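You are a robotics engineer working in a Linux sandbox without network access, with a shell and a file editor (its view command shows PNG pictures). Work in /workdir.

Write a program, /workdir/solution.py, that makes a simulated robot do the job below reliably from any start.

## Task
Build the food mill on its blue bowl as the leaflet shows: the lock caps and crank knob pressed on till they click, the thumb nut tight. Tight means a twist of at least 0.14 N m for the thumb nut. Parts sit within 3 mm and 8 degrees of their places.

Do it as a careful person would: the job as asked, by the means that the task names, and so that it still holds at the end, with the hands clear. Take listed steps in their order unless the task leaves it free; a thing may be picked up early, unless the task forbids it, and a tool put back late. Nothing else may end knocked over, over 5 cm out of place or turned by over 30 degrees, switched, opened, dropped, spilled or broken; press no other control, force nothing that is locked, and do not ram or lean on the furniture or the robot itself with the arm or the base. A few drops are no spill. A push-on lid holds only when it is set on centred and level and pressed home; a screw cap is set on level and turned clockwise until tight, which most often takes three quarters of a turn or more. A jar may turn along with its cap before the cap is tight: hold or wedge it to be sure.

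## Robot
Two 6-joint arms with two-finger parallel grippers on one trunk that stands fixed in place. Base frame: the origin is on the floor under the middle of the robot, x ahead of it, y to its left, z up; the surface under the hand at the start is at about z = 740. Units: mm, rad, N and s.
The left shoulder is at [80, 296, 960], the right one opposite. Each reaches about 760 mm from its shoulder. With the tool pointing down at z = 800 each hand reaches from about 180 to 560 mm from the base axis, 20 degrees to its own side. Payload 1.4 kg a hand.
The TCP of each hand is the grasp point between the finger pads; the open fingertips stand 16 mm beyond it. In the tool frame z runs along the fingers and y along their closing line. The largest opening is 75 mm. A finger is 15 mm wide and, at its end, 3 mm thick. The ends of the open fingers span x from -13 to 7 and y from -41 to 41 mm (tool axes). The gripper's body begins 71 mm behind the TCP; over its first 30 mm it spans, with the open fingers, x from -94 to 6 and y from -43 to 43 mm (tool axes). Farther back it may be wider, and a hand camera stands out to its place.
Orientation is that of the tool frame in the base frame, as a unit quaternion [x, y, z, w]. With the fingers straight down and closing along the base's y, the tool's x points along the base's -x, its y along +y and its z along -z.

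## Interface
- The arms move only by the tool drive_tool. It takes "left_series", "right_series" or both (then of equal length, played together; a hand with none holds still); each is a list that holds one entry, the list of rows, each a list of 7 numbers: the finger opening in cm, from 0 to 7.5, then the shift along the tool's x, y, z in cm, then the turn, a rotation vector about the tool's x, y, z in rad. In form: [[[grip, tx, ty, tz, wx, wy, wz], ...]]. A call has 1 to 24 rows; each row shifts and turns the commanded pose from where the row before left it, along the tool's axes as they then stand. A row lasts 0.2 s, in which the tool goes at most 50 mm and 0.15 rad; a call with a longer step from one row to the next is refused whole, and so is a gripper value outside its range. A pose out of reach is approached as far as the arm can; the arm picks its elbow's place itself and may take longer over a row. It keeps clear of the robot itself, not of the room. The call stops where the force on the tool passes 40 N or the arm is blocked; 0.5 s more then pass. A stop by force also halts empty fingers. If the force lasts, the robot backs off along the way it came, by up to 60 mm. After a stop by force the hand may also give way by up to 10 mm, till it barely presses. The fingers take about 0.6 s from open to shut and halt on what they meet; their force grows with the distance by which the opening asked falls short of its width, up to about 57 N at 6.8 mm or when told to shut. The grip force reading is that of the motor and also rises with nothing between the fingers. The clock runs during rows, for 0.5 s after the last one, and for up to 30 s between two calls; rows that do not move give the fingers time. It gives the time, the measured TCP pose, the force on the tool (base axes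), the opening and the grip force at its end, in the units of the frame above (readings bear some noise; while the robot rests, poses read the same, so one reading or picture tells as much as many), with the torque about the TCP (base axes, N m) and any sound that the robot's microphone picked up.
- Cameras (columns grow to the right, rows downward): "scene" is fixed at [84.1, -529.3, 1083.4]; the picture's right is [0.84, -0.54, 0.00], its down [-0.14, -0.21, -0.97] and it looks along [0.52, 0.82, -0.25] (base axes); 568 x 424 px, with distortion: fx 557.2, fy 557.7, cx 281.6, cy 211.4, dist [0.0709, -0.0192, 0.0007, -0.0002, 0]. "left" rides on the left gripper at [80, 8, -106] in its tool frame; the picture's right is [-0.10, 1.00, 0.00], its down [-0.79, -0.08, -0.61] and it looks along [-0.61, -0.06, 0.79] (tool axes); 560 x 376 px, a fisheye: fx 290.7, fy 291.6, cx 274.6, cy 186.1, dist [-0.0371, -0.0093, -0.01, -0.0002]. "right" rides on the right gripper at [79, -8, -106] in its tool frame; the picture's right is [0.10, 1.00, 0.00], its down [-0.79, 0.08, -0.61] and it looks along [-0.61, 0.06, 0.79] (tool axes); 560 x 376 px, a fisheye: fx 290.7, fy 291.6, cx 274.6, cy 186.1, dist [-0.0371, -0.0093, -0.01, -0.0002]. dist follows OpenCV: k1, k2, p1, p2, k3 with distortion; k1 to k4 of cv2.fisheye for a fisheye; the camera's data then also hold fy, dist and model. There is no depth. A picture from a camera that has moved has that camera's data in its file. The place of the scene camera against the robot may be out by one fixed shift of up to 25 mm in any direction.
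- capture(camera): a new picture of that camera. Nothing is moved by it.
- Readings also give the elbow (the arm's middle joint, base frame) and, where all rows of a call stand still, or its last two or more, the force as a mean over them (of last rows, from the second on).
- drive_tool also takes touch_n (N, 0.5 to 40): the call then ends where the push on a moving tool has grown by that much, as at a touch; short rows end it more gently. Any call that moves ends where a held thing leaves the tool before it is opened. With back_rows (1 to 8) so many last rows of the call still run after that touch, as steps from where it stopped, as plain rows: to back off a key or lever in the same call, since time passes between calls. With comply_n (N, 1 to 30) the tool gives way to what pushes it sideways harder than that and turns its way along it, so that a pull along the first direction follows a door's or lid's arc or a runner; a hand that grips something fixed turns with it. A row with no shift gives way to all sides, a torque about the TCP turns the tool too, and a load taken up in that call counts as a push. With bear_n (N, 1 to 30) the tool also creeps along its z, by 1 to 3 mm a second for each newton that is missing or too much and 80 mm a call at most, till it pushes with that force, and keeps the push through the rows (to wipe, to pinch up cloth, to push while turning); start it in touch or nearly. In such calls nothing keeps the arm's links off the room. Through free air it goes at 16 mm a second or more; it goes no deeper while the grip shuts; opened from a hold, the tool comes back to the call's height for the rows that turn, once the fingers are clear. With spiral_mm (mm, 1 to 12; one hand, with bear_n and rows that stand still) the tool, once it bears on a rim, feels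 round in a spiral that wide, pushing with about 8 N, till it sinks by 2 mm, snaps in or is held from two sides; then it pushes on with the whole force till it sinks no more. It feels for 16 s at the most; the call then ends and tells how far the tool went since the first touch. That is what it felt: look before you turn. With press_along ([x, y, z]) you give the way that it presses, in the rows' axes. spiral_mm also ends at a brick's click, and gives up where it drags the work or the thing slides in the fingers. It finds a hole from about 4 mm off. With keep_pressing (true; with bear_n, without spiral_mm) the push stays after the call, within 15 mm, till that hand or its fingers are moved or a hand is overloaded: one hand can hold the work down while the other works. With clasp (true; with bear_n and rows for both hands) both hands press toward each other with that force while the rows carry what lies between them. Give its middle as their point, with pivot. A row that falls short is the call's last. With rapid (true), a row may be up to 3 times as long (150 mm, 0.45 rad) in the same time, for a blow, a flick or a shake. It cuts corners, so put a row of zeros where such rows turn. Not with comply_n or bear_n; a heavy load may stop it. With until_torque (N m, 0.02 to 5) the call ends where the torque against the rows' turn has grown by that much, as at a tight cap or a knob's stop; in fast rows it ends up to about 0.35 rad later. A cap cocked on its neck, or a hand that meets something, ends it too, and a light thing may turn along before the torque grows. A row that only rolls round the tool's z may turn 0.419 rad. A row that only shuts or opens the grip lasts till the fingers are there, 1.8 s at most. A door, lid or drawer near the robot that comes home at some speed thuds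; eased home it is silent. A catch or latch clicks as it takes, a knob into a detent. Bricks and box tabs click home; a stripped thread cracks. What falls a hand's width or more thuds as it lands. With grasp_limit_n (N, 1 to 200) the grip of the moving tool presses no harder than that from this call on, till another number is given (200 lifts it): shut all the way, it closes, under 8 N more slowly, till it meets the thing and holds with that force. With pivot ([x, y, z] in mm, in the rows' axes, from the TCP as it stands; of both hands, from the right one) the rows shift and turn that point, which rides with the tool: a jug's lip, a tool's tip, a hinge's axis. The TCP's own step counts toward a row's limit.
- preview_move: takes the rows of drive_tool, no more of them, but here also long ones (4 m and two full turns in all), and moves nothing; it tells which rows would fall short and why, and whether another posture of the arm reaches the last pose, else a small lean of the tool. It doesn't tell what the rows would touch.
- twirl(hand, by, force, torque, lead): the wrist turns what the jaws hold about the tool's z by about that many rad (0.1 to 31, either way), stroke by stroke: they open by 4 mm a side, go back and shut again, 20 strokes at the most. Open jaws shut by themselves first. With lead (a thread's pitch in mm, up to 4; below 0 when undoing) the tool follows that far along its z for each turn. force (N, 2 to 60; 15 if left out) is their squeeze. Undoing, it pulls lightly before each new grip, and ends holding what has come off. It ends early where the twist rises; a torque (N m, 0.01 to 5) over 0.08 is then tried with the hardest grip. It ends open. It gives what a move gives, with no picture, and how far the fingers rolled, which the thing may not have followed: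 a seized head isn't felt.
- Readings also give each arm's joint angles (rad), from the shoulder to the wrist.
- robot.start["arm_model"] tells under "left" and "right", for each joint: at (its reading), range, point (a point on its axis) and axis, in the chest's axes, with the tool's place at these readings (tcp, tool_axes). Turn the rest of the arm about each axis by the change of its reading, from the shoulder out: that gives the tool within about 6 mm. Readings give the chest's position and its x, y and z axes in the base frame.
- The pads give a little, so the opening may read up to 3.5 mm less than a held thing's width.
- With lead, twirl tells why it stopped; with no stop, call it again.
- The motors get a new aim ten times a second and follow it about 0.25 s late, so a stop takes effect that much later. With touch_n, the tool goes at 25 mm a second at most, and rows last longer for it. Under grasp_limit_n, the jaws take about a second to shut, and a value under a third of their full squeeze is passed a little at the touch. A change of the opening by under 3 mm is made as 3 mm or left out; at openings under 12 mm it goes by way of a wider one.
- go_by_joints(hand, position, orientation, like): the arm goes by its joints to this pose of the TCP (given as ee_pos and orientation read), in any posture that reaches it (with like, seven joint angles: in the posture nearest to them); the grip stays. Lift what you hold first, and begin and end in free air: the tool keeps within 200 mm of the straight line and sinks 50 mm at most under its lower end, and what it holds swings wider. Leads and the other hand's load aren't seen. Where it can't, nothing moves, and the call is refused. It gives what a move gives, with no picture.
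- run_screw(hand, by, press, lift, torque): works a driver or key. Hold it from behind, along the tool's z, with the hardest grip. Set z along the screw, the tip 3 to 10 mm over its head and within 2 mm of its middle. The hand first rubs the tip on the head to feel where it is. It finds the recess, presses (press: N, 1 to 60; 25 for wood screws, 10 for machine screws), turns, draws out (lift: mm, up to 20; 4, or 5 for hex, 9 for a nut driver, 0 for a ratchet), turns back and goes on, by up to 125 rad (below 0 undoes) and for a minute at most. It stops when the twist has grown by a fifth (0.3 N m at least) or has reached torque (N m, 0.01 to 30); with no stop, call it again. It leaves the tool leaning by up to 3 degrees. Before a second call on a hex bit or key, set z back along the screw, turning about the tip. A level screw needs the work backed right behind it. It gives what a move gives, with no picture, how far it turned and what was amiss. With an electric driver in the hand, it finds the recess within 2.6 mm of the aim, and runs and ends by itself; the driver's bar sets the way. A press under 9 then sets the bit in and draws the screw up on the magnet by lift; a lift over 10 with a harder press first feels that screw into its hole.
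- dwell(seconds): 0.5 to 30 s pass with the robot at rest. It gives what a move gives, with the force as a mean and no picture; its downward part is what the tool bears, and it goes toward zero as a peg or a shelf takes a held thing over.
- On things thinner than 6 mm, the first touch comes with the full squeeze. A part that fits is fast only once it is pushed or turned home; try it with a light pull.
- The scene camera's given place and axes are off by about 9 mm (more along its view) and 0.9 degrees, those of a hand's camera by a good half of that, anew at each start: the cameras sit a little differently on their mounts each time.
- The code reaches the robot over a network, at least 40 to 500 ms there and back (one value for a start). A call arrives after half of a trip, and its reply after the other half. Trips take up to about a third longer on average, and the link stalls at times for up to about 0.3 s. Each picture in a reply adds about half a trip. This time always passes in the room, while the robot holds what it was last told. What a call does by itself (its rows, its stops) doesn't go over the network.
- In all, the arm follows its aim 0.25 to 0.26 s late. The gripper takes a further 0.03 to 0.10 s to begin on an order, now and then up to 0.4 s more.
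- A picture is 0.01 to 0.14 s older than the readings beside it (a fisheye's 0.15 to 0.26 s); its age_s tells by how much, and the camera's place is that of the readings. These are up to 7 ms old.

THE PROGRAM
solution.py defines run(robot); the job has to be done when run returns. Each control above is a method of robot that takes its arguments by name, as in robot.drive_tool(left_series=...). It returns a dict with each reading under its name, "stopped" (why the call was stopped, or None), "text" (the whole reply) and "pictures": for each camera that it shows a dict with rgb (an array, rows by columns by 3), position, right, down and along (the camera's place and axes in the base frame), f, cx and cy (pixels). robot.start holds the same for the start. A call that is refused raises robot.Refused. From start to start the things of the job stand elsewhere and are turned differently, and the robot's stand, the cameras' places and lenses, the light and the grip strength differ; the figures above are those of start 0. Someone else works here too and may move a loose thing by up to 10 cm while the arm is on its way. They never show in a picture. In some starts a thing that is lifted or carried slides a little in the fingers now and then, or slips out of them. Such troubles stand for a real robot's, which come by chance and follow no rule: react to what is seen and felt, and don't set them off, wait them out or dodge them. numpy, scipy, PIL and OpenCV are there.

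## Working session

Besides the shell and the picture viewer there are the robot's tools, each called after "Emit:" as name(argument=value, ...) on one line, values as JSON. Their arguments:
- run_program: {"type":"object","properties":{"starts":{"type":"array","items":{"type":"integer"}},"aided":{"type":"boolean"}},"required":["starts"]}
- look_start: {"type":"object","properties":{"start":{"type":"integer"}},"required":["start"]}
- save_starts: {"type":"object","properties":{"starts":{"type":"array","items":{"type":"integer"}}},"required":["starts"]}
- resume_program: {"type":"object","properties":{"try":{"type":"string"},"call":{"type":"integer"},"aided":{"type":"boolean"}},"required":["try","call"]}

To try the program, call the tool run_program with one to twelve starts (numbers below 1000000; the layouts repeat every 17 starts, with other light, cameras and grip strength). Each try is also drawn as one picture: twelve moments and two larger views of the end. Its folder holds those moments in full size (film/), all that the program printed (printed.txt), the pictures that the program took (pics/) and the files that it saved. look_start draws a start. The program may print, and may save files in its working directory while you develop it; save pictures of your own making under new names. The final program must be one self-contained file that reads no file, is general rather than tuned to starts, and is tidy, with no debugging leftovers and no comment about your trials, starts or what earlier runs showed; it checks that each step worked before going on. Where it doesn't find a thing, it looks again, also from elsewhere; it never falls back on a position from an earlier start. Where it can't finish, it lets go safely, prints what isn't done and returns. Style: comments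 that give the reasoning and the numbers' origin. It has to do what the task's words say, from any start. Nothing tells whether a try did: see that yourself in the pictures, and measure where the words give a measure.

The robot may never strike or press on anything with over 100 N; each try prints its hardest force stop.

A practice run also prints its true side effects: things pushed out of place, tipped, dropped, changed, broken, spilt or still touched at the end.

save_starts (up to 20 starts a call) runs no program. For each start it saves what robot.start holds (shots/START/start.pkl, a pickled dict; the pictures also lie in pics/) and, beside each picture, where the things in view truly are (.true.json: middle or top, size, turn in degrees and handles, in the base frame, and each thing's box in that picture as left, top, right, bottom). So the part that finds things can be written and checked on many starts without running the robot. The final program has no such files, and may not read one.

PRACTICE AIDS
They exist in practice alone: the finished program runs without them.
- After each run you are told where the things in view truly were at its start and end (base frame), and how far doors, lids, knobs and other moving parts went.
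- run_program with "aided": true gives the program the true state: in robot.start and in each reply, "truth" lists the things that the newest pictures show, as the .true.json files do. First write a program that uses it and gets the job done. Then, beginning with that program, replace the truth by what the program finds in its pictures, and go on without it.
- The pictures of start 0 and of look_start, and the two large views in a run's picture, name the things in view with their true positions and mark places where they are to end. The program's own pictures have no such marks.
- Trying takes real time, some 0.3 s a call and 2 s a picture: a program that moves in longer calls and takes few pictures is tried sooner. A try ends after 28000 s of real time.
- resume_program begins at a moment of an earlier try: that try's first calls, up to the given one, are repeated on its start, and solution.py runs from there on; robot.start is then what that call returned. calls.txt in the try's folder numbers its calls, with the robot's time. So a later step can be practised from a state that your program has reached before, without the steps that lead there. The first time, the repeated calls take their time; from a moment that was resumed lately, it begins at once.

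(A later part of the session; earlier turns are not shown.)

```bash
cd /workdir && cat src/a_math* src/b_solids* src/c_parts*
```

```text
import itertools
import math

import cv2
import numpy as np
from scipy import ndimage
from scipy.linalg import block_diag
from scipy.spatial import ConvexHull

# ----------------------------------------------------------------------------------------------
# Frames. Lengths are mm and angles rad; a pose is a 4x4 matrix; a twist is (shift, turn).
# ----------------------------------------------------------------------------------------------

DEG = math.pi / 180
TABLE = 740.0                       # given height of the table; it also fixes the estimate's z
UP = np.array([0.0, 0.0, 1.0])
EYE3 = np.eye(3)
FREE = math.inf


def rot(turn):
    return cv2.Rodrigues(np.asarray(turn, float).reshape(3, 1))[0]


def turn_of(R):
    """Rotation vector of a rotation matrix."""
    w = np.array([R[2, 1] - R[1, 2], R[0, 2] - R[2, 0], R[1, 0] - R[0, 1]]) / 2
    sine, cosine = math.sqrt(w @ w), (R[0, 0] + R[1, 1] + R[2, 2] - 1) / 2
    if cosine < -0.9:
        return cv2.Rodrigues(np.ascontiguousarray(R))[0].ravel()
    return w * (math.atan2(sine, cosine) / sine) if sine > 1e-12 else w


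def rot_x(a):
    return rot((a, 0, 0))


def rot_y(a):
    return rot((0, a, 0))


def rot_z(a):
    return rot((0, 0, a))


def quaternion_matrix(q):
    v, w = np.asarray(q[:3], float), q[3]
    return rot(unit(v) * 2 * math.atan2(norm(v), w))


def norm(v):
    return np.linalg.norm(v, axis=-1)


def unit(v):
    v = np.asarray(v, float)
    return v / np.maximum(norm(v), 1e-12)[..., None]


def cross(a, b):
    return np.array([a[1] * b[2] - a[2] * b[1], a[2] * b[0] - a[0] * b[2], a[0] * b[1] - a[1] * b[0]])


def skew(v):
    return np.array([[0, -v[2], v[1]], [v[2], 0, -v[0]], [-v[1], v[0], 0]])


def wrap(a, period=2 * math.pi):
    return (a + period / 2) % period - period / 2


def frame(R=EYE3, p=(0, 0, 0)):
    T = np.eye(4)
    T[:3, :3], T[:3, 3] = R, p
    return T


def shift(x=0.0, y=0.0, z=0.0):
    return frame(EYE3, (x, y, z))


def turning(point, a):
    """A turn about the vertical through a point."""
    return frame(rot_z(a), point - rot_z(a) @ point)


def inv(T):
    return frame(T[:3, :3].T, -T[:3, :3].T @ T[:3, 3])


def apply(T, X):
    return np.asarray(X, float) @ T[:3, :3].T + T[:3, 3]


def pose_of(twist):
    return frame(rot(twist[3:]), twist[:3])


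def twist_of(T):
    return np.concatenate([T[:3, 3], turn_of(T[:3, :3])])


def adjoint(T):
    """Carries a twist given in frame T into T's parent frame."""
    A = np.zeros((6, 6))
    A[:3, :3] = A[3:, 3:] = T[:3, :3]
    A[:3, 3:] = skew(T[:3, 3]) @ T[:3, :3]
    return A


def yaw_of(T):
    return math.atan2(T[1, 0], T[0, 0])


def tilt_of(T):
    return math.acos(min(1.0, max(-1.0, T[2, 2])))


def angle_between(a, b):
    return math.acos(min(1.0, max(-1.0, float(unit(a) @ unit(b)))))


def spreads(mm, degrees):
    """Standard deviations of a twist from one value or three for each of its halves."""
    return np.concatenate([np.ones(3) * mm, np.ones(3) * degrees * DEG])


# ----------------------------------------------------------------------------------------------
# Solids. Each can list the edges that an eye may see, tell which rays it blocks, and give the
# distance of points from it. So one model serves both for seeing and for keeping clear.
# ----------------------------------------------------------------------------------------------

def sample_line(a, b, gap):
    """Evenly spaced points on a segment, with their tangents."""
    a, b = np.asarray(a, float), np.asarray(b, float)
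    n = max(1, int(round(norm(b - a) / gap)))
    return a + ((np.arange(n) + 0.5) / n)[:, None] * (b - a), np.tile(unit(b - a), (n, 1))


def sample_circle(x, y, z, r, gap):
    n = int(np.clip(2 * math.pi * r / gap, 12, 96))
    a = (np.arange(n) + 0.5) * 2 * math.pi / n
    return (np.column_stack([x + r * np.cos(a), y + r * np.sin(a), np.full(n, z)]),
            np.column_stack([-np.sin(a), np.cos(a), np.zeros(n)]))


class Lathe:
    """A closed (radius, height) profile turned about a vertical axis."""

    def __init__(self, profile, at=(0, 0), soft=()):
        self.corners = np.array(profile, float)
        self.at = np.array([at[0], at[1], 0.0])
        self.soft = soft            # corners that show no edge
        a, b = self.corners, np.roll(self.corners, -1, 0)
        off_axis = a[:, 0] + b[:, 0] > 0
        self.a, self.b = a[off_axis], b[off_axis]

    def hull_points(self):
        return np.vstack([sample_circle(*self.at[:2], z, r, 1e3)[0] for r, z in self.corners])

    def edges(self, eye, gap):
        found = [sample_circle(*self.at[:2], z, r, gap) for i, (r, z) in enumerate(self.corners)
                 if r > 0 and i not in self.soft]
        e = eye - self.at
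        bearing, away = math.atan2(e[1], e[0]), max(math.hypot(e[0], e[1]), 1e-6)
        for (r0, z0), (r1, z1) in zip(self.a, self.b):
            if z1 - z0 < 1.5:
                continue
            # An outer wall's outline runs where the line of sight grazes its cone.
            cosine = (r0 + (e[2] - z0) * (r1 - r0) / (z1 - z0)) / away
            if abs(cosine) < 1:
                for a in (bearing + math.acos(cosine), bearing - math.acos(cosine)):
                    ray = np.array([math.cos(a), math.sin(a), 0])
                    found.append(sample_line(self.at + r0 * ray + z0 * UP, self.at + r1 * ray + z1 * UP, gap))
        return found

    def blocks(self, origin, direction, length):
        ox, oy, oz = (origin - self.at).T[:, :, None]
        dx, dy, dz = direction.T[:, :, None]
        (r0, z0), (r1, z1) = self.a.T, self.b.T
        flat, far = z0 == z1, length[:, None]
        near = 0.4                  # so that a point isn't hidden by its own surface
        with np.errstate(all='ignore'):
            t = (z0[flat] - oz) / dz
            r = np.hypot(ox + t * dx, oy + t * dy)
            hit = ((t > near) & (t < far) & ((r - r0[flat]) * (r - r1[flat]) < 0)).any(1)
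            r0, z0, r1, z1 = r0[~flat], z0[~flat], r1[~flat], z1[~flat]
            slope = (r1 - r0) / (z1 - z0)
            m, n = r0 + slope * (oz - z0), slope * dz
            a, b, c = dx * dx + dy * dy - n * n, ox * dx + oy * dy - m * n, ox * ox + oy * oy - m * m
            # A ray that only grazes (chord under 0.8 mm) belongs to the outline.
            root = np.sqrt(np.where(b * b - a * c > (near * a) ** 2, b * b - a * c, np.nan))
            for t in ((root - b) / a, (-root - b) / a):
                z = oz + t * dz
                hit |= ((t > near) & (t < far) & ((z - z0) * (z - z1) < 0)).any(1)
        return hit

    def distance(self, X):
        X = X - self.at
        p = np.column_stack([np.hypot(X[:, 0], X[:, 1]), X[:, 2]])[:, None]
        side, to = self.b - self.a, p - self.a
        t = np.clip((to * side).sum(2) / (side * side).sum(1), 0, 1)
        d = norm(to - t[..., None] * side).min(1)
        with np.errstate(all='ignore'):
            level = to[..., 1] / side[:, 1]
            crossings = (((self.a[:, 1] > p[..., 1]) != (self.b[:, 1] > p[..., 1]))
                         & (level * side[:, 0] > to[..., 0])).sum(1)
        return np.where(crossings % 2 == 1, -d, d)


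class Hull:
    """The convex hull of some points; its visible edges are given as segments and circles."""

    def __init__(self, points, lines=(), circles=(), grow=0.0):
        self.points, self.lines, self.circles = np.array(points, float), lines, circles
        planes = ConvexHull(self.points).equations
        planes = planes[np.unique(planes.round(5), axis=0, return_index=True)[1]]
        self.normals, self.offsets = planes[:, :3], grow - planes[:, 3]

    def hull_points(self):
        return self.points

    def edges(self, eye, gap):
        return ([sample_line(a, b, gap) for a, b in self.lines]
                + [sample_circle(*circle, gap) for circle in self.circles])

    def blocks(self, origin, direction, length):
        rate = direction @ self.normals.T
        rate[np.abs(rate) < 1e-9] = 1e-9
        t = (self.offsets + 1e-6 - origin @ self.normals.T) / rate
        enters = np.maximum(np.where(rate < 0, t, -np.inf).max(1), 0)
        return np.minimum(np.where(rate > 0, t, np.inf).min(1), length) > enters + 0.4

    def distance(self, X):
        """Exact in front of a face, too small (so on the safe side) off a corner."""
        return (X @ self.normals.T - self.offsets).max(1)


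def prism(outline, z0, z1, holes=(), seams=()):
    """A convex outline drawn up from z0 to z1. Seams are sides that merge into another solid."""
    lines = []
    for i, a in enumerate(outline):
        b = outline[(i + 1) % len(outline)]
        if i not in seams:
            lines += [((*a, z0), (*b, z0)), ((*a, z1), (*b, z1))]
            if (i - 1) % len(outline) not in seams:
                lines.append(((*a, z0), (*a, z1)))
    return Hull([(*a, z) for a in outline for z in (z0, z1)], lines, [(x, 0, z1, r) for x, r in holes])


def bar(x0, x1, half, z0, z1, holes=(), seams=()):
    """A box along x; its sides 1 and 3 are the ends at x1 and x0."""
    return prism([(x0, -half), (x1, -half), (x1, half), (x0, half)], z0, z1, holes, seams)


def rod(r, z0, z1, at=(0, 0), soft=()):
    return Lathe([(0, z0), (r, z0), (r, z1), (0, z1)], at, soft)


def tube(bore, r, z0, z1):
    return Lathe([(bore, z0), (r, z0), (r, z1), (bore, z1)])


class Shape:
    """A union of solids."""

    def __init__(self, *solids):
        self.solids = solids
        self.points = np.vstack([s.hull_points() for s in solids])
        self.cloud = np.vstack([self.points] + [X for s in solids for X, _ in s.edges(UP, 20.0)])
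        low, high = self.points.min(0), self.points.max(0)
        self.middle, self.height = (low + high) / 2, high[2]
        self.radius = norm(self.points - self.middle).max()
        self.spread = norm(self.points[:, :2] - self.middle[:2]).max()

    def edges(self, eye, gap):
        found = [e for s in self.solids for e in s.edges(eye, gap)]
        return np.vstack([e[0] for e in found]), np.vstack([e[1] for e in found])

    def hides(self, X, eye):
        """Which of the points X the shape hides from the eye (all in the shape's frame)."""
        length = norm(eye - X)
        direction = (eye - X) / length[:, None]
        along = np.clip(((self.middle - X) * direction).sum(1), 0, length)
        near = np.flatnonzero(norm(X + along[:, None] * direction - self.middle) < self.radius + 2)
        hidden = np.zeros(len(X), bool)
        for solid in self.solids:
            if len(near):
                hit = solid.blocks(X[near], direction[near], length[near])
                hidden[near[hit]] = True
                near = near[~hit]
        return hidden

    def clearance(self, X, enough):
        """Least distance of the points X from the shape, up to 'enough'."""
        X = X[norm(X - self.middle) < self.radius + enough]
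        return min([enough] + [s.distance(X).min() for s in self.solids]) if len(X) else enough


# ----------------------------------------------------------------------------------------------
# Models of the parts and of the gripper, measured from close pictures. A part's origin is the
# middle of its foot as it stands in the finished mill, with z up along its bore.
# ----------------------------------------------------------------------------------------------

POST_X, PIN_X = 73.0, 48.0          # the hopper's posts and the crank's pin, from the mill's axis


def ear(side):
    """One of the hopper's two ears, with its post."""
    outline = [(side * 62, -13), (side * 85, -13), (side * 85, 13), (side * 62, 13)]
    return prism(outline, 64.3, 70, seams=(3,)), rod(4, 70, 92.2, (side * POST_X, 0), soft=(1,))


def blade(start, pieces=5):
    """One of the rotor's two blades, as flat pieces: it curls up by 16 mm over 143 degrees."""
    def corner(i, r, under=0):
        a = start + (143 * i / pieces - 2) * DEG
        return r * math.cos(a), r * math.sin(a), 0.2 + 16.2 * (i / pieces) ** 2.3 - under

    return [Hull([corner(k, r, under) for k in (i, i + 1) for r in (9, 36.5) for under in (0, 0.2)],
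                 [(corner(i, 36.5), corner(i + 1, 36.5))]
                 + [(corner(k, 11), corner(k, 36.5)) for k in (i, i + 1) if k in (0, pieces)])
            for i in range(pieces)]


SHAPES = {
    'bowl': Shape(Lathe([(0, 0), (48, 0), (62.8, 33.3), (62.8, 62), (57.6, 62), (57.6, 33.7), (45, 9), (0, 9)])),
    'hopper': Shape(Lathe([(32, 0), (42, 0), (42, 18), (53.5, 18), (53.5, 11), (56, 11), (56, 18), (64, 18), (64, 21),
                           (43.5, 21), (62.5, 69.1), (59, 69.1), (38.7, 12), (38.7, 3), (32, 3)], soft=(2, 3, 4, 6, 9)),
                    *ear(1), *ear(-1)),
    'disc': Shape(Lathe([(0, 0), (38, 0), (38, 2.4), (5.9, 2.4), (5.9, 28.5), (0, 28.5)], soft=(3,))),
    'rotor': Shape(Lathe([(0, 0), (10.5, 0), (10.5, 34), (5.5, 34), (5.5, 78), (4.5, 78), (4.5, 87.5), (2.9, 87.5),
                          (2.9, 99), (0, 99)], soft=(1, 3, 5, 7)), *blade(0), *blade(math.pi)),
    'spring': Shape(Lathe([(6, 0), (7.6, 0), (7.6, 19.8), (6, 19.8)], soft=(0, 3))),
    'collar': Shape(tube(6.5, 10.9, 0, 10)),
    'bridge': Shape(bar(-84.3, 84.3, 11, 0, 10.1, holes=[(0, 6.2), (POST_X, 4.5), (-POST_X, 4.5)])),
    'cap': Shape(rod(8.25, 0, 16.4)),
    'crank': Shape(tube(4.8, 10.9, 0, 10), bar(9, PIN_X - 5, 6.9, 0, 6.2, seams=(1, 3)),
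                   rod(8.9, 0, 6.3, (PIN_X, 0)), rod(4, 6.3, 26, (PIN_X, 0), soft=(1,))),
    'nut': Shape(Lathe([(0, 0), (7.4, 0), (7.4, 13.3), (13.4, 13.3), (13.4, 21.6), (0, 21.6)])),
    'knob': Shape(Lathe([(5.2, 0), (11, 0), (11, 31.3), (0, 31.3), (0, 21), (5.2, 21)], soft=(5,))),
}


def lies(pose):
    return abs(pose[2, 2]) < 0.7


def standing(name):
    """Pose of an upright part with its middle over the origin."""
    return shift(*-SHAPES[name].middle[:2])


def lying(name):
    """Pose of a round part on its side, foot toward -x, with its middle over the origin."""
    return frame(rot_y(math.pi / 2), (-SHAPES[name].height / 2, 0, SHAPES[name].spread))


# A finger in the tool's frame, from its inner face outward. Sections: (z, back x, thickness).
FINGER_FRONT = 6.5
FINGER_SECTIONS = [(16, -5.7, 2.65), (-10.3, -30, 7.1), (-40, -62, 19.3), (-56, -94, 26)]


def finger_shape(side):
    corners = [[(x, side * y, z) for x in (FINGER_FRONT, back) for y in (0, thick)]
               for z, back, thick in FINGER_SECTIONS]
    # Grown by 1 mm, so that no edge is looked for right beside the finger's own.
    return Shape(*(Hull(a + b, grow=1.0) for a, b in zip(corners, corners[1:])))


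def finger_cloud(side):
    """Points along a finger's four long edges, 3 mm apart near its tip."""
    z = -np.concatenate([np.arange(-16, 10, 3), np.arange(10, 57, 5.75)])
    depth, back, thick = np.array(FINGER_SECTIONS).T
    back, thick = np.interp(-z, -depth, back), np.interp(-z, -depth, thick)
    return np.vstack([np.column_stack([back + (FINGER_FRONT - back) * k, side * y, z])
                      for k in (0, 0.5, 1) for y in (0 * z, thick)])


FINGERS = {side: finger_shape(side) for side in (1, -1)}
FINGER_CLOUDS = {side: finger_cloud(side) for side in (1, -1)}
PALM = Shape(Hull(list(itertools.product((-94, 7), (-50, 50), (-56, -100))), grow=1.0))
PALM_CLOUD = np.array([(x, y, -58) for x in np.linspace(-94, 7, 9) for y in np.linspace(-45, 45, 9)])
# Balls (centres, radius) about the camera with its rod, and about the motor and the wrist.
HAND_BALLS = [(np.array([(80, -10, -106), (80, 10, -106), (90, 0, -120), (45, 0, -115)]), 24.0),
              (np.array([(-43, 0, -105), (-43, 0, -140), (-43, 0, -175)]), 45.0)]
BODY = Shape(Hull(list(itertools.product((6, 114), (-34, 34), (-82, -144)))),
             Hull(list(itertools.product((-90, 4), (-46, 46), (-100, -220)))))


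def gripper_shapes(T, opening):
    return [(FINGERS[s], T @ shift(y=s * opening / 2)) for s in (1, -1)] + [(PALM, T)]


def gripper_cloud(opening):
    return np.vstack([FINGER_CLOUDS[s] + (0, s * opening / 2, 0) for s in (1, -1)] + [PALM_CLOUD])


class FingerOutline:
    """The open fingers' outline as their own camera sees it: the outer edge, the tip, and the
    inner face's back edge."""

    middle, radius = np.array([0.0, 0.0, -10.0]), 45.0

    def __init__(self, opening):
        self.half = opening / 2

    def edges(self, eye, gap):
        outer = [(FINGER_FRONT, 2.95, 14), (FINGER_FRONT, 7.1, -10.3), (FINGER_FRONT, 22.2, -47)]
        inner = [(-8.6, 0, 13), (-13.4, 0, 8), (-19.7, 0, 0), (-25.8, 0, -10), (-32.2, 0, -20)]
        tip = [(FINGER_FRONT, 0.8, 16), (FINGER_FRONT, 2.0, 16)]
        found = []
        for line, step in ((outer, 2.0), (inner, 2.0), (tip, 0.4)):
            for side in (1, -1):
                X = (np.array(line) + (0, self.half, 0)) * (1, side, 1)
                found += [sample_line(a, b, step) for a, b in zip(X, X[1:])]
        return np.vstack([e[0] for e in found]), np.vstack([e[1] for e in found])

    def hides(self, X, eye):
        return np.zeros(len(X), bool)
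```

```bash
cd /workdir && cat src/d_sight* src/e_kin* src/f_belief*
```

```text
# ----------------------------------------------------------------------------------------------
# Seeing. A thing's pose is measured by laying its model's edges over those of a picture.
# ----------------------------------------------------------------------------------------------

class View:
    """One picture of a hand's fisheye, with the states that both arms had when it was taken."""

    BINS = 8                        # edge directions told apart in the coarse search

    def __init__(self, picture, hand, states):
        self.hand, self.states = hand, states
        self.rgb = picture['rgb']
        self.focal = np.array([picture['f'], picture['fy']])
        self.centre = np.array([picture['cx'], picture['cy']])
        self.k = np.array(picture['dist'])
        self.size = np.array(self.rgb.shape[1::-1])
        # The lens blurs light, not grey values: edges lie unbiased only in the squared picture.
        self.light = cv2.GaussianBlur((self.rgb.astype(np.float32) / 255) ** 2, (0, 0), 0.6)
        steps = norm(np.diff(self.light[20:200:3, 120:440], axis=1))
        self.grain = float(np.median(steps / (self.light[20:200:3, 121:440].mean(2) + 0.02)))
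        self.strength, self.tints = None, {}

    def pixel(self, x):
        """Pixels of points in the camera's frame (OpenCV's fisheye model)."""
        r = np.maximum(np.hypot(x[..., 0], x[..., 1]), 1e-9)
        angle = np.arctan2(r, x[..., 2])
        return x[..., :2] * (angle * self.stretch(angle) / r)[..., None] * self.focal + self.centre

    def stretch(self, angle):
        t, k = np.minimum(angle, 1.25) ** 2, self.k
        return 1 + t * (k[0] + t * (k[1] + t * (k[2] + t * k[3])))

    def ray(self, uv):
        m = (np.asarray(uv, float) - self.centre) / self.focal
        r = angle = np.maximum(norm(m), 1e-9)
        for _ in range(8):
            angle = r / self.stretch(angle)
        return np.concatenate([m * (np.sin(angle) / r)[..., None], np.cos(angle)[..., None]], -1)

    def inside(self, uv):
        """Within the frame and short of the fisheye's dark rim."""
        return ((uv > 4) & (uv < self.size - 5)).all(-1) & (norm(uv - self.centre) < 268)

    def sample(self, image, uv):
        """Interpolated values at an array (rows, columns, 2) of pixels."""
        return cv2.remap(image, uv.astype(np.float32), None, cv2.INTER_LINEAR, borderMode=cv2.BORDER_REPLICATE)

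    def linearise(self, T, X):
        """Pixels of a thing's points X, and their change with a twist in the thing's frame."""
        x = apply(T, X)
        uv = self.pixel(x)
        slide = np.stack([self.pixel(x + 0.01 * T[:3, i]) - uv for i in range(3)], -1) / 0.01
        return uv, np.concatenate([slide, np.cross(X[:, None], slide)], -1)

    def edge_score(self, uv, normals):
        """Mean edge strength (0 to 1) across the normals, for many placings uv of some points."""
        if self.strength is None:
            smooth = cv2.GaussianBlur(np.log(self.light + 0.02), (0, 0), 1.0)
            gx, gy = cv2.Sobel(smooth, -1, 1, 0, scale=1 / 8), cv2.Sobel(smooth, -1, 0, 1, scale=1 / 8)
            xx, xy, yy = (gx * gx).sum(2), (gx * gy).sum(2), (gy * gy).sum(2)
            a = np.arange(self.BINS) * math.pi / self.BINS
            g = np.sqrt(np.maximum([c * c * xx + 2 * c * s * xy + s * s * yy
                                    for c, s in zip(np.cos(a).tolist(), np.sin(a).tolist())], 0))
            g = np.maximum(g - np.roll(g, self.BINS // 2, 0) - 0.3 * self.grain, 0)
            self.strength = g / (g + 0.12)
        bins = np.round(np.arctan2(normals[:, 1], normals[:, 0]) * self.BINS / math.pi).astype(int) % self.BINS
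        uv = np.clip(uv + 0.5, 0, self.size - 1).astype(int)
        return self.strength[bins, uv[..., 1], uv[..., 0]].mean(-1)

    def nearest_edges(self, uv, normals, reach):
        """For each point, how far along its normal the likeliest edge lies, and its weight."""
        steps = np.arange(-reach - 1, reach + 1.01, 0.5)
        across = uv[:, None] + steps[None, :, None] * normals[:, None]
        along = (normals[:, ::-1] * (1.1, -1.1))[:, None]
        profile = sum(self.sample(self.light, across + k * along) for k in (-1, 0, 1)) / 3
        slope, level = norm(profile[:, 2:] - profile[:, :-2]), profile[:, 1:-1].mean(2) + 0.02
        peak = (slope[:, 1:-1] >= slope[:, :-2]) & (slope[:, 1:-1] > slope[:, 2:])
        merit = peak * np.sqrt(slope / level)[:, 1:-1] * np.exp(-0.5 * (steps[2:-2] / (0.6 * reach)) ** 2)
        i, j = np.arange(len(uv)), merit.argmax(1) + 1
        a, b, c = slope[i, j - 1], slope[i, j], slope[i, j + 1]
        offset = steps[1:-1][j] + 0.25 * (a - c) / np.minimum(a - 2 * b + c, -1e-9)
        weight = np.clip((b / level[i, j] - 1.3 * self.grain - 0.01) / (0.08 + self.grain), 0, 1)
        weight *= merit.max(1) > 0
        return np.where(weight > 0, offset, 0), weight


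class Fit:
    """A shape laid over a picture. 'pose' is in the camera's frame; 'screens' lists the shapes
    that may hide it, with their poses in that frame."""

    def __init__(self, view, shape, pose, screens):
        self.view, self.shape, self.pose, self.screens = view, shape, pose, screens
        self.match = self.seen = 0.0
        self.information, self.pull = np.zeros((6, 6)), np.zeros(6)
        self.trace()

    def trace(self):
        """Lists the edge points that the camera should see, about 3 pixels apart."""
        view, T = self.view, self.pose
        eye = inv(T)[:3, 3]
        self.scale = norm(eye - self.shape.middle) / view.focal[0]          # mm a pixel
        X, tangents = self.shape.edges(eye, max(3 * self.scale, self.shape.radius / 22))
        own = np.flatnonzero(~self.shape.hides(X, eye))
        keep = own[view.inside(view.pixel(apply(T, X[own])))]
        for shape, pose in self.screens:
            into = inv(pose)
            keep = keep[~shape.hides(apply(into @ T, X[keep]), into[:3, 3])]
        self.X, self.tangents, self.seen = X[keep], tangents[keep], len(keep) / max(len(own), 1)

    def project(self):
        uv, J = self.view.linearise(self.pose, self.X)
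        along = unit(np.einsum('nij,nj->ni', J[..., :3], self.tangents))
        return uv, along[:, ::-1] * (1, -1), J

    def search(self, spread):
        """Moves to the best overlap within three deviations: first over a grid of shifts in
        the picture, then over random draws of all the other freedoms."""
        uv, normals, J = (a[::len(self.X) // 120 + 1] for a in self.project())
        to_pixels = J.mean(0)
        wander = to_pixels @ spread @ to_pixels.T + 0.01 * np.eye(2)
        gain = spread @ to_pixels.T @ np.linalg.inv(wander)
        far = np.minimum(3.2 * np.sqrt(np.diag(wander)), 90)
        stride = max(1.2, math.sqrt(far.prod()) / 40)
        grid = np.stack(np.meshgrid(*(np.arange(-(f // stride), f // stride + 1) * stride for f in far)), -1)
        twists = grid.reshape(-1, 2) @ gain.T
        values, vectors = np.linalg.eigh(spread - gain @ wander @ gain.T + gain @ gain.T)
        root = vectors * np.sqrt(np.maximum(values, 0))
        firmness = np.linalg.inv(spread)
        rng = np.random.default_rng(0)
        for shrink in (1.2, 0.6, 0.3, 0.0):
            placed = uv + (twists @ J.reshape(-1, 6).T).reshape(len(twists), -1, 2)
            score = self.view.edge_score(placed, normals) - 0.006 * (twists @ firmness * twists).sum(1)
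            best = twists[np.argsort(-score)[:6]]
            twists = np.vstack([best, np.repeat(best, 80, 0) + shrink * rng.normal(size=(80 * len(best), 6)) @ root.T])
        self.pose = self.pose @ pose_of(best[0])
        self.trace()

    def refine(self, spread):
        """Fits the pose to the edges, given its covariance beforehand. 'match' becomes the
        share of the model's edge points that lie on an edge of the picture."""
        if len(self.X) < 10:
            return self
        start, firmness = self.pose, np.linalg.inv(spread)
        _, normals, J = self.project()
        J = np.einsum('ni,nij->nj', normals, J)
        unsure = math.sqrt((J @ spread * J).sum(1).mean())
        if unsure > 1.3:
            self.search(spread)
        for reach in (3.5, 2.5, 2.0, 2.0) if unsure > 0.7 else (2.5, 2.0):
            if len(self.X) < 10:
                return self
            uv, normals, J = self.project()
            J = np.einsum('ni,nij->nj', normals, J)
            offset, weight = self.view.nearest_edges(uv, normals, reach)
            # Two edges side by side blur into one, which lies between them.
            apart = uv[:, None] - uv
            sideways = np.abs((apart * normals[:, None]).sum(2))
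            twins = ((norm(apart) < 4) & (sideways > 0.9) & (sideways < 2.8)
                     & (np.abs(normals @ normals.T) > 0.9)).any(1)
            before, step = twist_of(inv(start) @ self.pose), np.zeros(6)
            for _ in range(4):
                miss = J @ step - offset
                w = weight * np.where(twins, 0.3, 1) / (1 + (miss / (reach / 4)) ** 2) / 0.45 ** 2
                self.information = J.T @ (J * w[:, None])
                step = np.linalg.solve(self.information + firmness, J.T @ (w * offset) - firmness @ before)
            miss = J @ step - offset
            self.pose, self.pull = self.pose @ pose_of(step), J.T @ (w * miss)
            self.match = float((np.minimum(2 * weight, 1) * (np.abs(miss) < np.where(twins, 1.4, 0.9))).mean())
            if reach > 2:
                self.trace()
        return self

    def evidence(self):
        """The pose, and the curvature and slope of the fit's cost there."""
        blunt = np.linalg.inv(np.eye(6) + self.information @ self.floor())
        return self.pose, blunt @ self.information, blunt @ self.pull

    def floor(self):
        """Covariance of what no number of points averages out (blur, shading, the model's own
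        errors): 0.15 pixel sideways, and 0.2 pixel on the thing's size and turn."""
        sight = self.shape.middle - inv(self.pose)[:3, 3]
        share = 0.2 * self.scale / self.shape.radius
        F = np.diag([(0.15 * self.scale) ** 2] * 3 + [(1.5 * share) ** 2] * 3)
        F[:3, :3] += share ** 2 * np.outer(sight, sight)
        A = adjoint(shift(*self.shape.middle))
        return A @ F @ A.T


# ----------------------------------------------------------------------------------------------
# The arm's kinematics, and a model of how its true pose differs from its readings.
# ----------------------------------------------------------------------------------------------

JOINTS = [0, 1, 3, 4, 5, 6]         # the third of the seven readings belongs to no joint


class Chain:
    """One arm. Its errors are 6 joint offsets, 4 bendings under weight, 3 link lengths and the
    shift (3) and tilt (2) of its foot. Their spreads are set to cover the 2 to 6 degrees and
    few millimetres that the robot's description gives."""

    SPREAD = np.array([0.9 * DEG] + [2.2 * DEG] * 5 + [0.15 * DEG, 0.2 * DEG, 0.5 * DEG, 1.0 * DEG]
                      + [1.5] * 3 + [20.0] * 3 + [0.5 * DEG, 0.8 * DEG])
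    MASS = [1.3, 1.0, 0.4, 0.4, 0.7]        # rough kg of the links; only their ratio matters

    def __init__(self, model, chest):
        self.zero = np.array(model['at'])[JOINTS]
        self.limits = np.array(model['range'])[JOINTS]
        self.points = np.array(model['point'])[JOINTS] + chest
        self.axes = unit(np.array(model['axis'])[JOINTS])
        u, _, vt = np.linalg.svd(np.array(model['tool_axes']).T)
        self.tool = frame(u @ vt, np.array(model['tcp']) + chest)
        self.foot = self.points[0]

    def forward(self, q):
        """The tool's pose, and a point on each joint's axis with the axis."""
        R, t = EYE3, np.zeros(3)
        points, axes = np.empty((6, 3)), np.empty((6, 3))
        for i in range(6):
            points[i], axes[i] = R @ self.points[i] + t, R @ self.axes[i]
            R = R @ rot(self.axes[i] * (q[i] - self.zero[i]))
            t = points[i] - R @ self.points[i]
        return frame(R, t) @ self.tool, points, axes

    def pose(self, q):
        return self.forward(q)[0]

    def wrist(self, q):
        """Balls (centres in the tool's frame, radius) about the wrist's two motors, which don't
        roll with the tool. The second one stands out sideways."""
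        T, points, axes = self.forward(q)
        drum = points[4] + 22 * axes[4] * np.sign(axes[4] @ (points[4] - points[5]))
        return [(apply(inv(T), [drum]), 37.0), (apply(inv(T), [points[3]]), 48.0)]

    def solve(self, T, q):
        """Joint angles near q that give the pose T, or None if it is out of reach."""
        q = np.array(q, float)
        lever = 200.0               # weighs a turn against a shift
        for _ in range(30):
            now, points, axes = self.forward(q)
            miss = np.concatenate([T[:3, 3] - now[:3, 3], lever * turn_of(T[:3, :3] @ now[:3, :3].T)])
            if miss @ miss < 1e-4:
                return q
            J = np.vstack([cross(axes.T, (now[:3, 3] - points).T), lever * axes.T])
            step = np.linalg.solve(J.T @ J + 4 * np.eye(6), J.T @ miss)
            q += step * min(1.0, 0.5 / np.abs(step).max())
        return None

    def guess(self, T):
        """A posture with the elbow up that points at T, for 'solve' to start from."""
        heading = math.atan2(T[1, 3] - self.foot[1], T[0, 3] - self.foot[0])
        local = rot_z(-heading) @ T[:3, :3]
        pitch = math.atan2(local[0, 2], -local[2, 2])
        roll = yaw_of(rot_y(pitch) @ local @ np.diag([-1.0, 1.0, -1.0]))
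        return np.array([-heading, 0.8, 1.2, float(np.clip(1.1 - pitch, -1.2, 1.4)), math.pi / 2, roll])

    def room(self, q):
        """Least distance of the joints from their limits."""
        return -1.0 if q is None else np.minimum(q - self.limits[:, 0], self.limits[:, 1] - q).min()

    def correction(self, q, errors):
        """The motion that takes the tool as read to the tool as it is, and how that varies
        with the errors (as twists in the base frame)."""
        read, points, axes = self.forward(q)
        weights = [(points[1] + points[2]) / 2, (points[2] + points[3]) / 2, points[4], points[5],
                   apply(read, (-40, 0, -100))]
        load = np.array([sum(axes[i] @ cross(weights[k] - points[i], -9.81e-3 * self.MASS[k] * UP)
                             for k in range(i - 1, 5)) for i in range(1, 5)])
        bent = q + errors[:6]
        bent[1:5] += errors[6:10] * load
        true, points, axes = self.forward(bent)
        links = unit(points[2:5] - points[1:4])
        true[:3, 3] += errors[10:13] @ links
        foot = shift(*(self.foot + errors[13:16])) @ frame(rot((*errors[16:], 0))) @ shift(*-self.foot)
        J = np.zeros((6, 18))
        J[:3, :6], J[3:, :6] = cross(points.T, axes.T), axes.T
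        J[:, 6:10] = J[:, 1:5] * load
        J[:3, 10:13] = links.T
        J[:, 13:] = adjoint(shift(*self.foot))[:, :5]
        return foot @ true @ inv(read), J

    def prior(self):
        """Covariance of the errors. The fingertips are off by millimetres though the angles are
        off by degrees, so the errors cancel, to about 4 mm, in the middle of the arm's range."""
        T = frame(aimed(0, 0), (500, self.foot[1], 900))
        J = self.correction(self.solve(T, self.guess(T)), np.zeros(18))[1]
        G = (adjoint(shift(*-T[:3, 3])) @ J)[:3]
        return np.linalg.inv(np.diag(self.SPREAD ** -2) + G.T @ G / 4.0 ** 2)


# ----------------------------------------------------------------------------------------------
# The estimate: one Kalman filter over the arms' errors, the cameras' mounts and every part's
# pose. Each picture of a part thus also calibrates the arm that took it.
# ----------------------------------------------------------------------------------------------

class Belief:
    def __init__(self):
        self.nodes, self.P = [], np.zeros((0, 0))

    def add(self, node, covariance):
        """Gives the node its slots in the state."""
        node.slots = len(self.P) + np.arange(len(covariance))
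        self.P = block_diag(self.P, covariance)
        self.nodes.append(node)

    def snapshot(self):
        return self.P.copy(), [dict(vars(node)) for node in self.nodes]

    def restore(self, snapshot):
        self.P = snapshot[0].copy()
        for node, fields in zip(self.nodes, snapshot[1]):
            vars(node).update(fields)

    def between(self, a, b, states=None):
        """Pose of b in a's frame (None is the base frame), and how a twist of it in its own
        frame varies with the state."""
        Ta, Ja = (np.eye(4), 0) if a is None else a.locate(len(self.P), states)
        Tb, Jb = b.locate(len(self.P), states)
        return inv(Ta) @ Tb, adjoint(inv(Tb)) @ (Jb - Ja)

    def spread(self, a, b, states=None):
        G = self.between(a, b, states)[1]
        return G @ self.P @ G.T

    def update(self, a, b, pose, information, pull=np.zeros(6), states=None):
        """Takes in that b lies at 'pose' in a's frame: an iterated Kalman step on the cost
        e'He/2 + pull'e of the twist e from that pose."""
        moved = np.zeros(len(self.P))
        for _ in range(4):
            now, G = self.between(a, b, states)
            PG = self.P @ G.T
            gain = PG @ np.linalg.inv(np.eye(6) + information @ G @ PG)
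            step = -gain @ (information @ (twist_of(inv(pose) @ now) - G @ moved) + pull) - moved
            moved += step
            for node in self.nodes:
                node.nudge(step[node.slots])
            if norm(G @ step * (1, 1, 1, 100, 100, 100)) < 1:
                break
        self.P -= gain @ information @ PG.T
        self.P = (self.P + self.P.T) / 2

    def start_over(self, prior, pictures):
        """Weighs many measurements together, which is truer than one by one where the estimate
        moves far on the way. 'prior' gives the deviations from what was thought before them, and
        its covariance; 'pictures' lists (hand, states, [(node, pose, information, pull)])."""
        for _ in range(4):
            deviation, P = prior()
            H = np.linalg.inv(P)
            g = H @ deviation
            for hand, states, measured in pictures:
                own, slack = np.zeros_like(H), hand.slots[18:]
                own[slack, slack], slope = hand.SLACK ** -2, np.zeros_like(g)
                for node, pose, information, pull in measured:
                    now, G = self.between(hand.camera, node, states)
                    own += G.T @ information @ G
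                    slope += G.T @ (information @ twist_of(inv(pose) @ now) + pull)
                # Each picture has a slack of its own.
                share = own[:, slack] @ np.linalg.inv(own[np.ix_(slack, slack)])
                H, g = H + own - share @ own[slack], g + slope - share @ slope[slack]
            self.P = np.linalg.inv((H + H.T) / 2)
            for node in self.nodes:
                node.nudge(-self.P[node.slots] @ g)

    def assume(self, a, b, pose, spread, about=np.eye(4)):
        """Takes in what contact implies. The spread is given in the frame 'about' (within b's);
        an endless one leaves that freedom open."""
        A = adjoint(inv(about)) / np.asarray(spread, float)[:, None]
        self.update(a, b, pose, A.T @ A)

    def loosen(self, thing, spread, about=None):
        """Admits that a thing may have moved; 'about' is the frame (in the base) of the spread."""
        A = np.eye(6) if about is None else adjoint(inv(thing.pose) @ about)
        self.P[np.ix_(thing.slots, thing.slots)] += A @ np.diag(np.square(spread)) @ A.T

    def put(self, thing, parent, pose, spread):
        """Starts a thing's estimate afresh, at a pose in the base frame."""
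        thing.parent, thing.known = parent, True
        thing.local = pose if parent is None else inv(parent.pose) @ pose
        self.P[thing.slots] = self.P[:, thing.slots] = 0
        self.P[thing.slots, thing.slots] = np.square(spread)

    def spin(self, thing, angle):
        """Turns a thing about its own z, with all that it carries."""
        R = frame(rot_z(angle))
        thing.local = thing.local @ R
        self.P[thing.slots] = adjoint(inv(R)) @ self.P[thing.slots]
        self.P[:, thing.slots] = self.P[:, thing.slots] @ adjoint(inv(R)).T

    def attach(self, thing, parent):
        """From now on the thing moves with the parent (a hand, a part, or None)."""
        thing.local, G = self.between(parent, thing)
        thing.parent = parent
        self.P[thing.slots] = G @ self.P
        self.P[:, thing.slots] = self.P @ G.T


class Thing:
    """A rigid thing whose pose is kept in the frame of what carries it."""

    def __init__(self, belief, name, shape, spread=np.ones(6), parent=None, local=None):
        self.name, self.shape, self.parent, self.known = name, shape, parent, local is not None
        self.local = np.eye(4) if local is None else local
        self.last_rest = None       # where it was taken from the table
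        self.seat = None            # where it is to sit, in the frame of what carries it
        belief.add(self, np.diag(np.square(spread)))

    def nudge(self, twist):
        self.local = self.local @ pose_of(twist)

    def locate(self, n, states):
        T, J = (np.eye(4), np.zeros((6, n))) if self.parent is None else self.parent.locate(n, states)
        T = T @ self.local
        J[:, self.slots] = adjoint(T)
        return T, J

    def pose_at(self, states):
        return self.local if self.parent is None else self.parent.pose_at(states) @ self.local

    @property
    def pose(self):
        return self.pose_at(None)

    @property
    def middle(self):
        return apply(self.pose, self.shape.middle)


class Tool:
    """A gripper's true frame: its reading, corrected by the arm's 18 errors and by a slack. That
    is a small twist for what those errors don't explain, and the play in the two joints that no
    weight preloads. It fades as the arm moves on."""

    LOOSE = [0, 4]
    PLAY = np.array([0.175, 0.11]) * DEG        # to either side; measured by rocking them before a camera
    SLACK = np.concatenate([spreads(0.4, 0.08), 0.7 * PLAY])

    def __init__(self, belief, chain):
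        self.belief, self.chain = belief, chain
        self.errors, self.slack_at = np.zeros(26), np.zeros(6)
        self.state, self.cache = None, (None, None)
        self.prior = block_diag(chain.prior(), np.diag(self.SLACK ** 2))
        belief.add(self, self.prior)

    def nudge(self, step):
        self.errors, self.cache = self.errors + step, (None, None)

    def carry_slack(self, q):
        """Brings the slack to these readings. A link stands still until its motor has crossed the play."""
        step, play = q - self.slack_at, self.errors[24:]
        standing = play - step[self.LOOSE]
        play = np.clip(standing, np.minimum(play, -self.PLAY), np.maximum(play, self.PLAY))
        fade = math.exp(-norm(step) / 0.4)
        keep = fade * np.concatenate([np.ones(6), np.exp(-np.abs(standing - play) / self.PLAY)])
        slots, P = self.slots[18:], self.belief.P
        P[slots] *= keep[:, None]
        P[:, slots] *= keep
        P[slots, slots] += (1 - keep ** 2) * self.SLACK ** 2
        self.nudge(np.concatenate([self.errors[:18], fade * self.errors[18:24], fade * play]) - self.errors)
        self.slack_at = q

    def correction(self, q):
        errors = self.errors[:18].copy()
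        errors[self.LOOSE] += self.errors[24:]
        return self.chain.correction(q, errors)

    def corrected(self, states):
        state = self.state if states is None else states[self]
        if self.cache[0] is not state:
            fix, J = self.correction(state.q)
            T = fix @ state.read @ pose_of(self.errors[18:24])
            self.cache = state, (T, np.hstack([J, adjoint(T), J[:, self.LOOSE]]))
        return self.cache[1]

    def locate(self, n, states):
        J = np.zeros((6, n))
        T, J[:, self.slots] = self.corrected(states)
        return T, J

    def pose_at(self, states):
        return self.corrected(states)[0]

    @property
    def pose(self):
        return self.pose_at(None)

    def pose_for(self, q):
        """The true pose at these joint readings."""
        return self.correction(q)[0] @ self.chain.pose(q) @ pose_of(self.errors[18:24])

    def joints_for(self, T, near=None):
        """The joint readings at which the tool truly has the pose T, or None."""
        q = self.chain.solve(T, self.chain.guess(T) if near is None else near)
        for _ in range(3):
            if q is not None:
                q = self.chain.solve(inv(self.correction(q)[0]) @ T @ inv(pose_of(self.errors[18:24])), q)
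        return q
```

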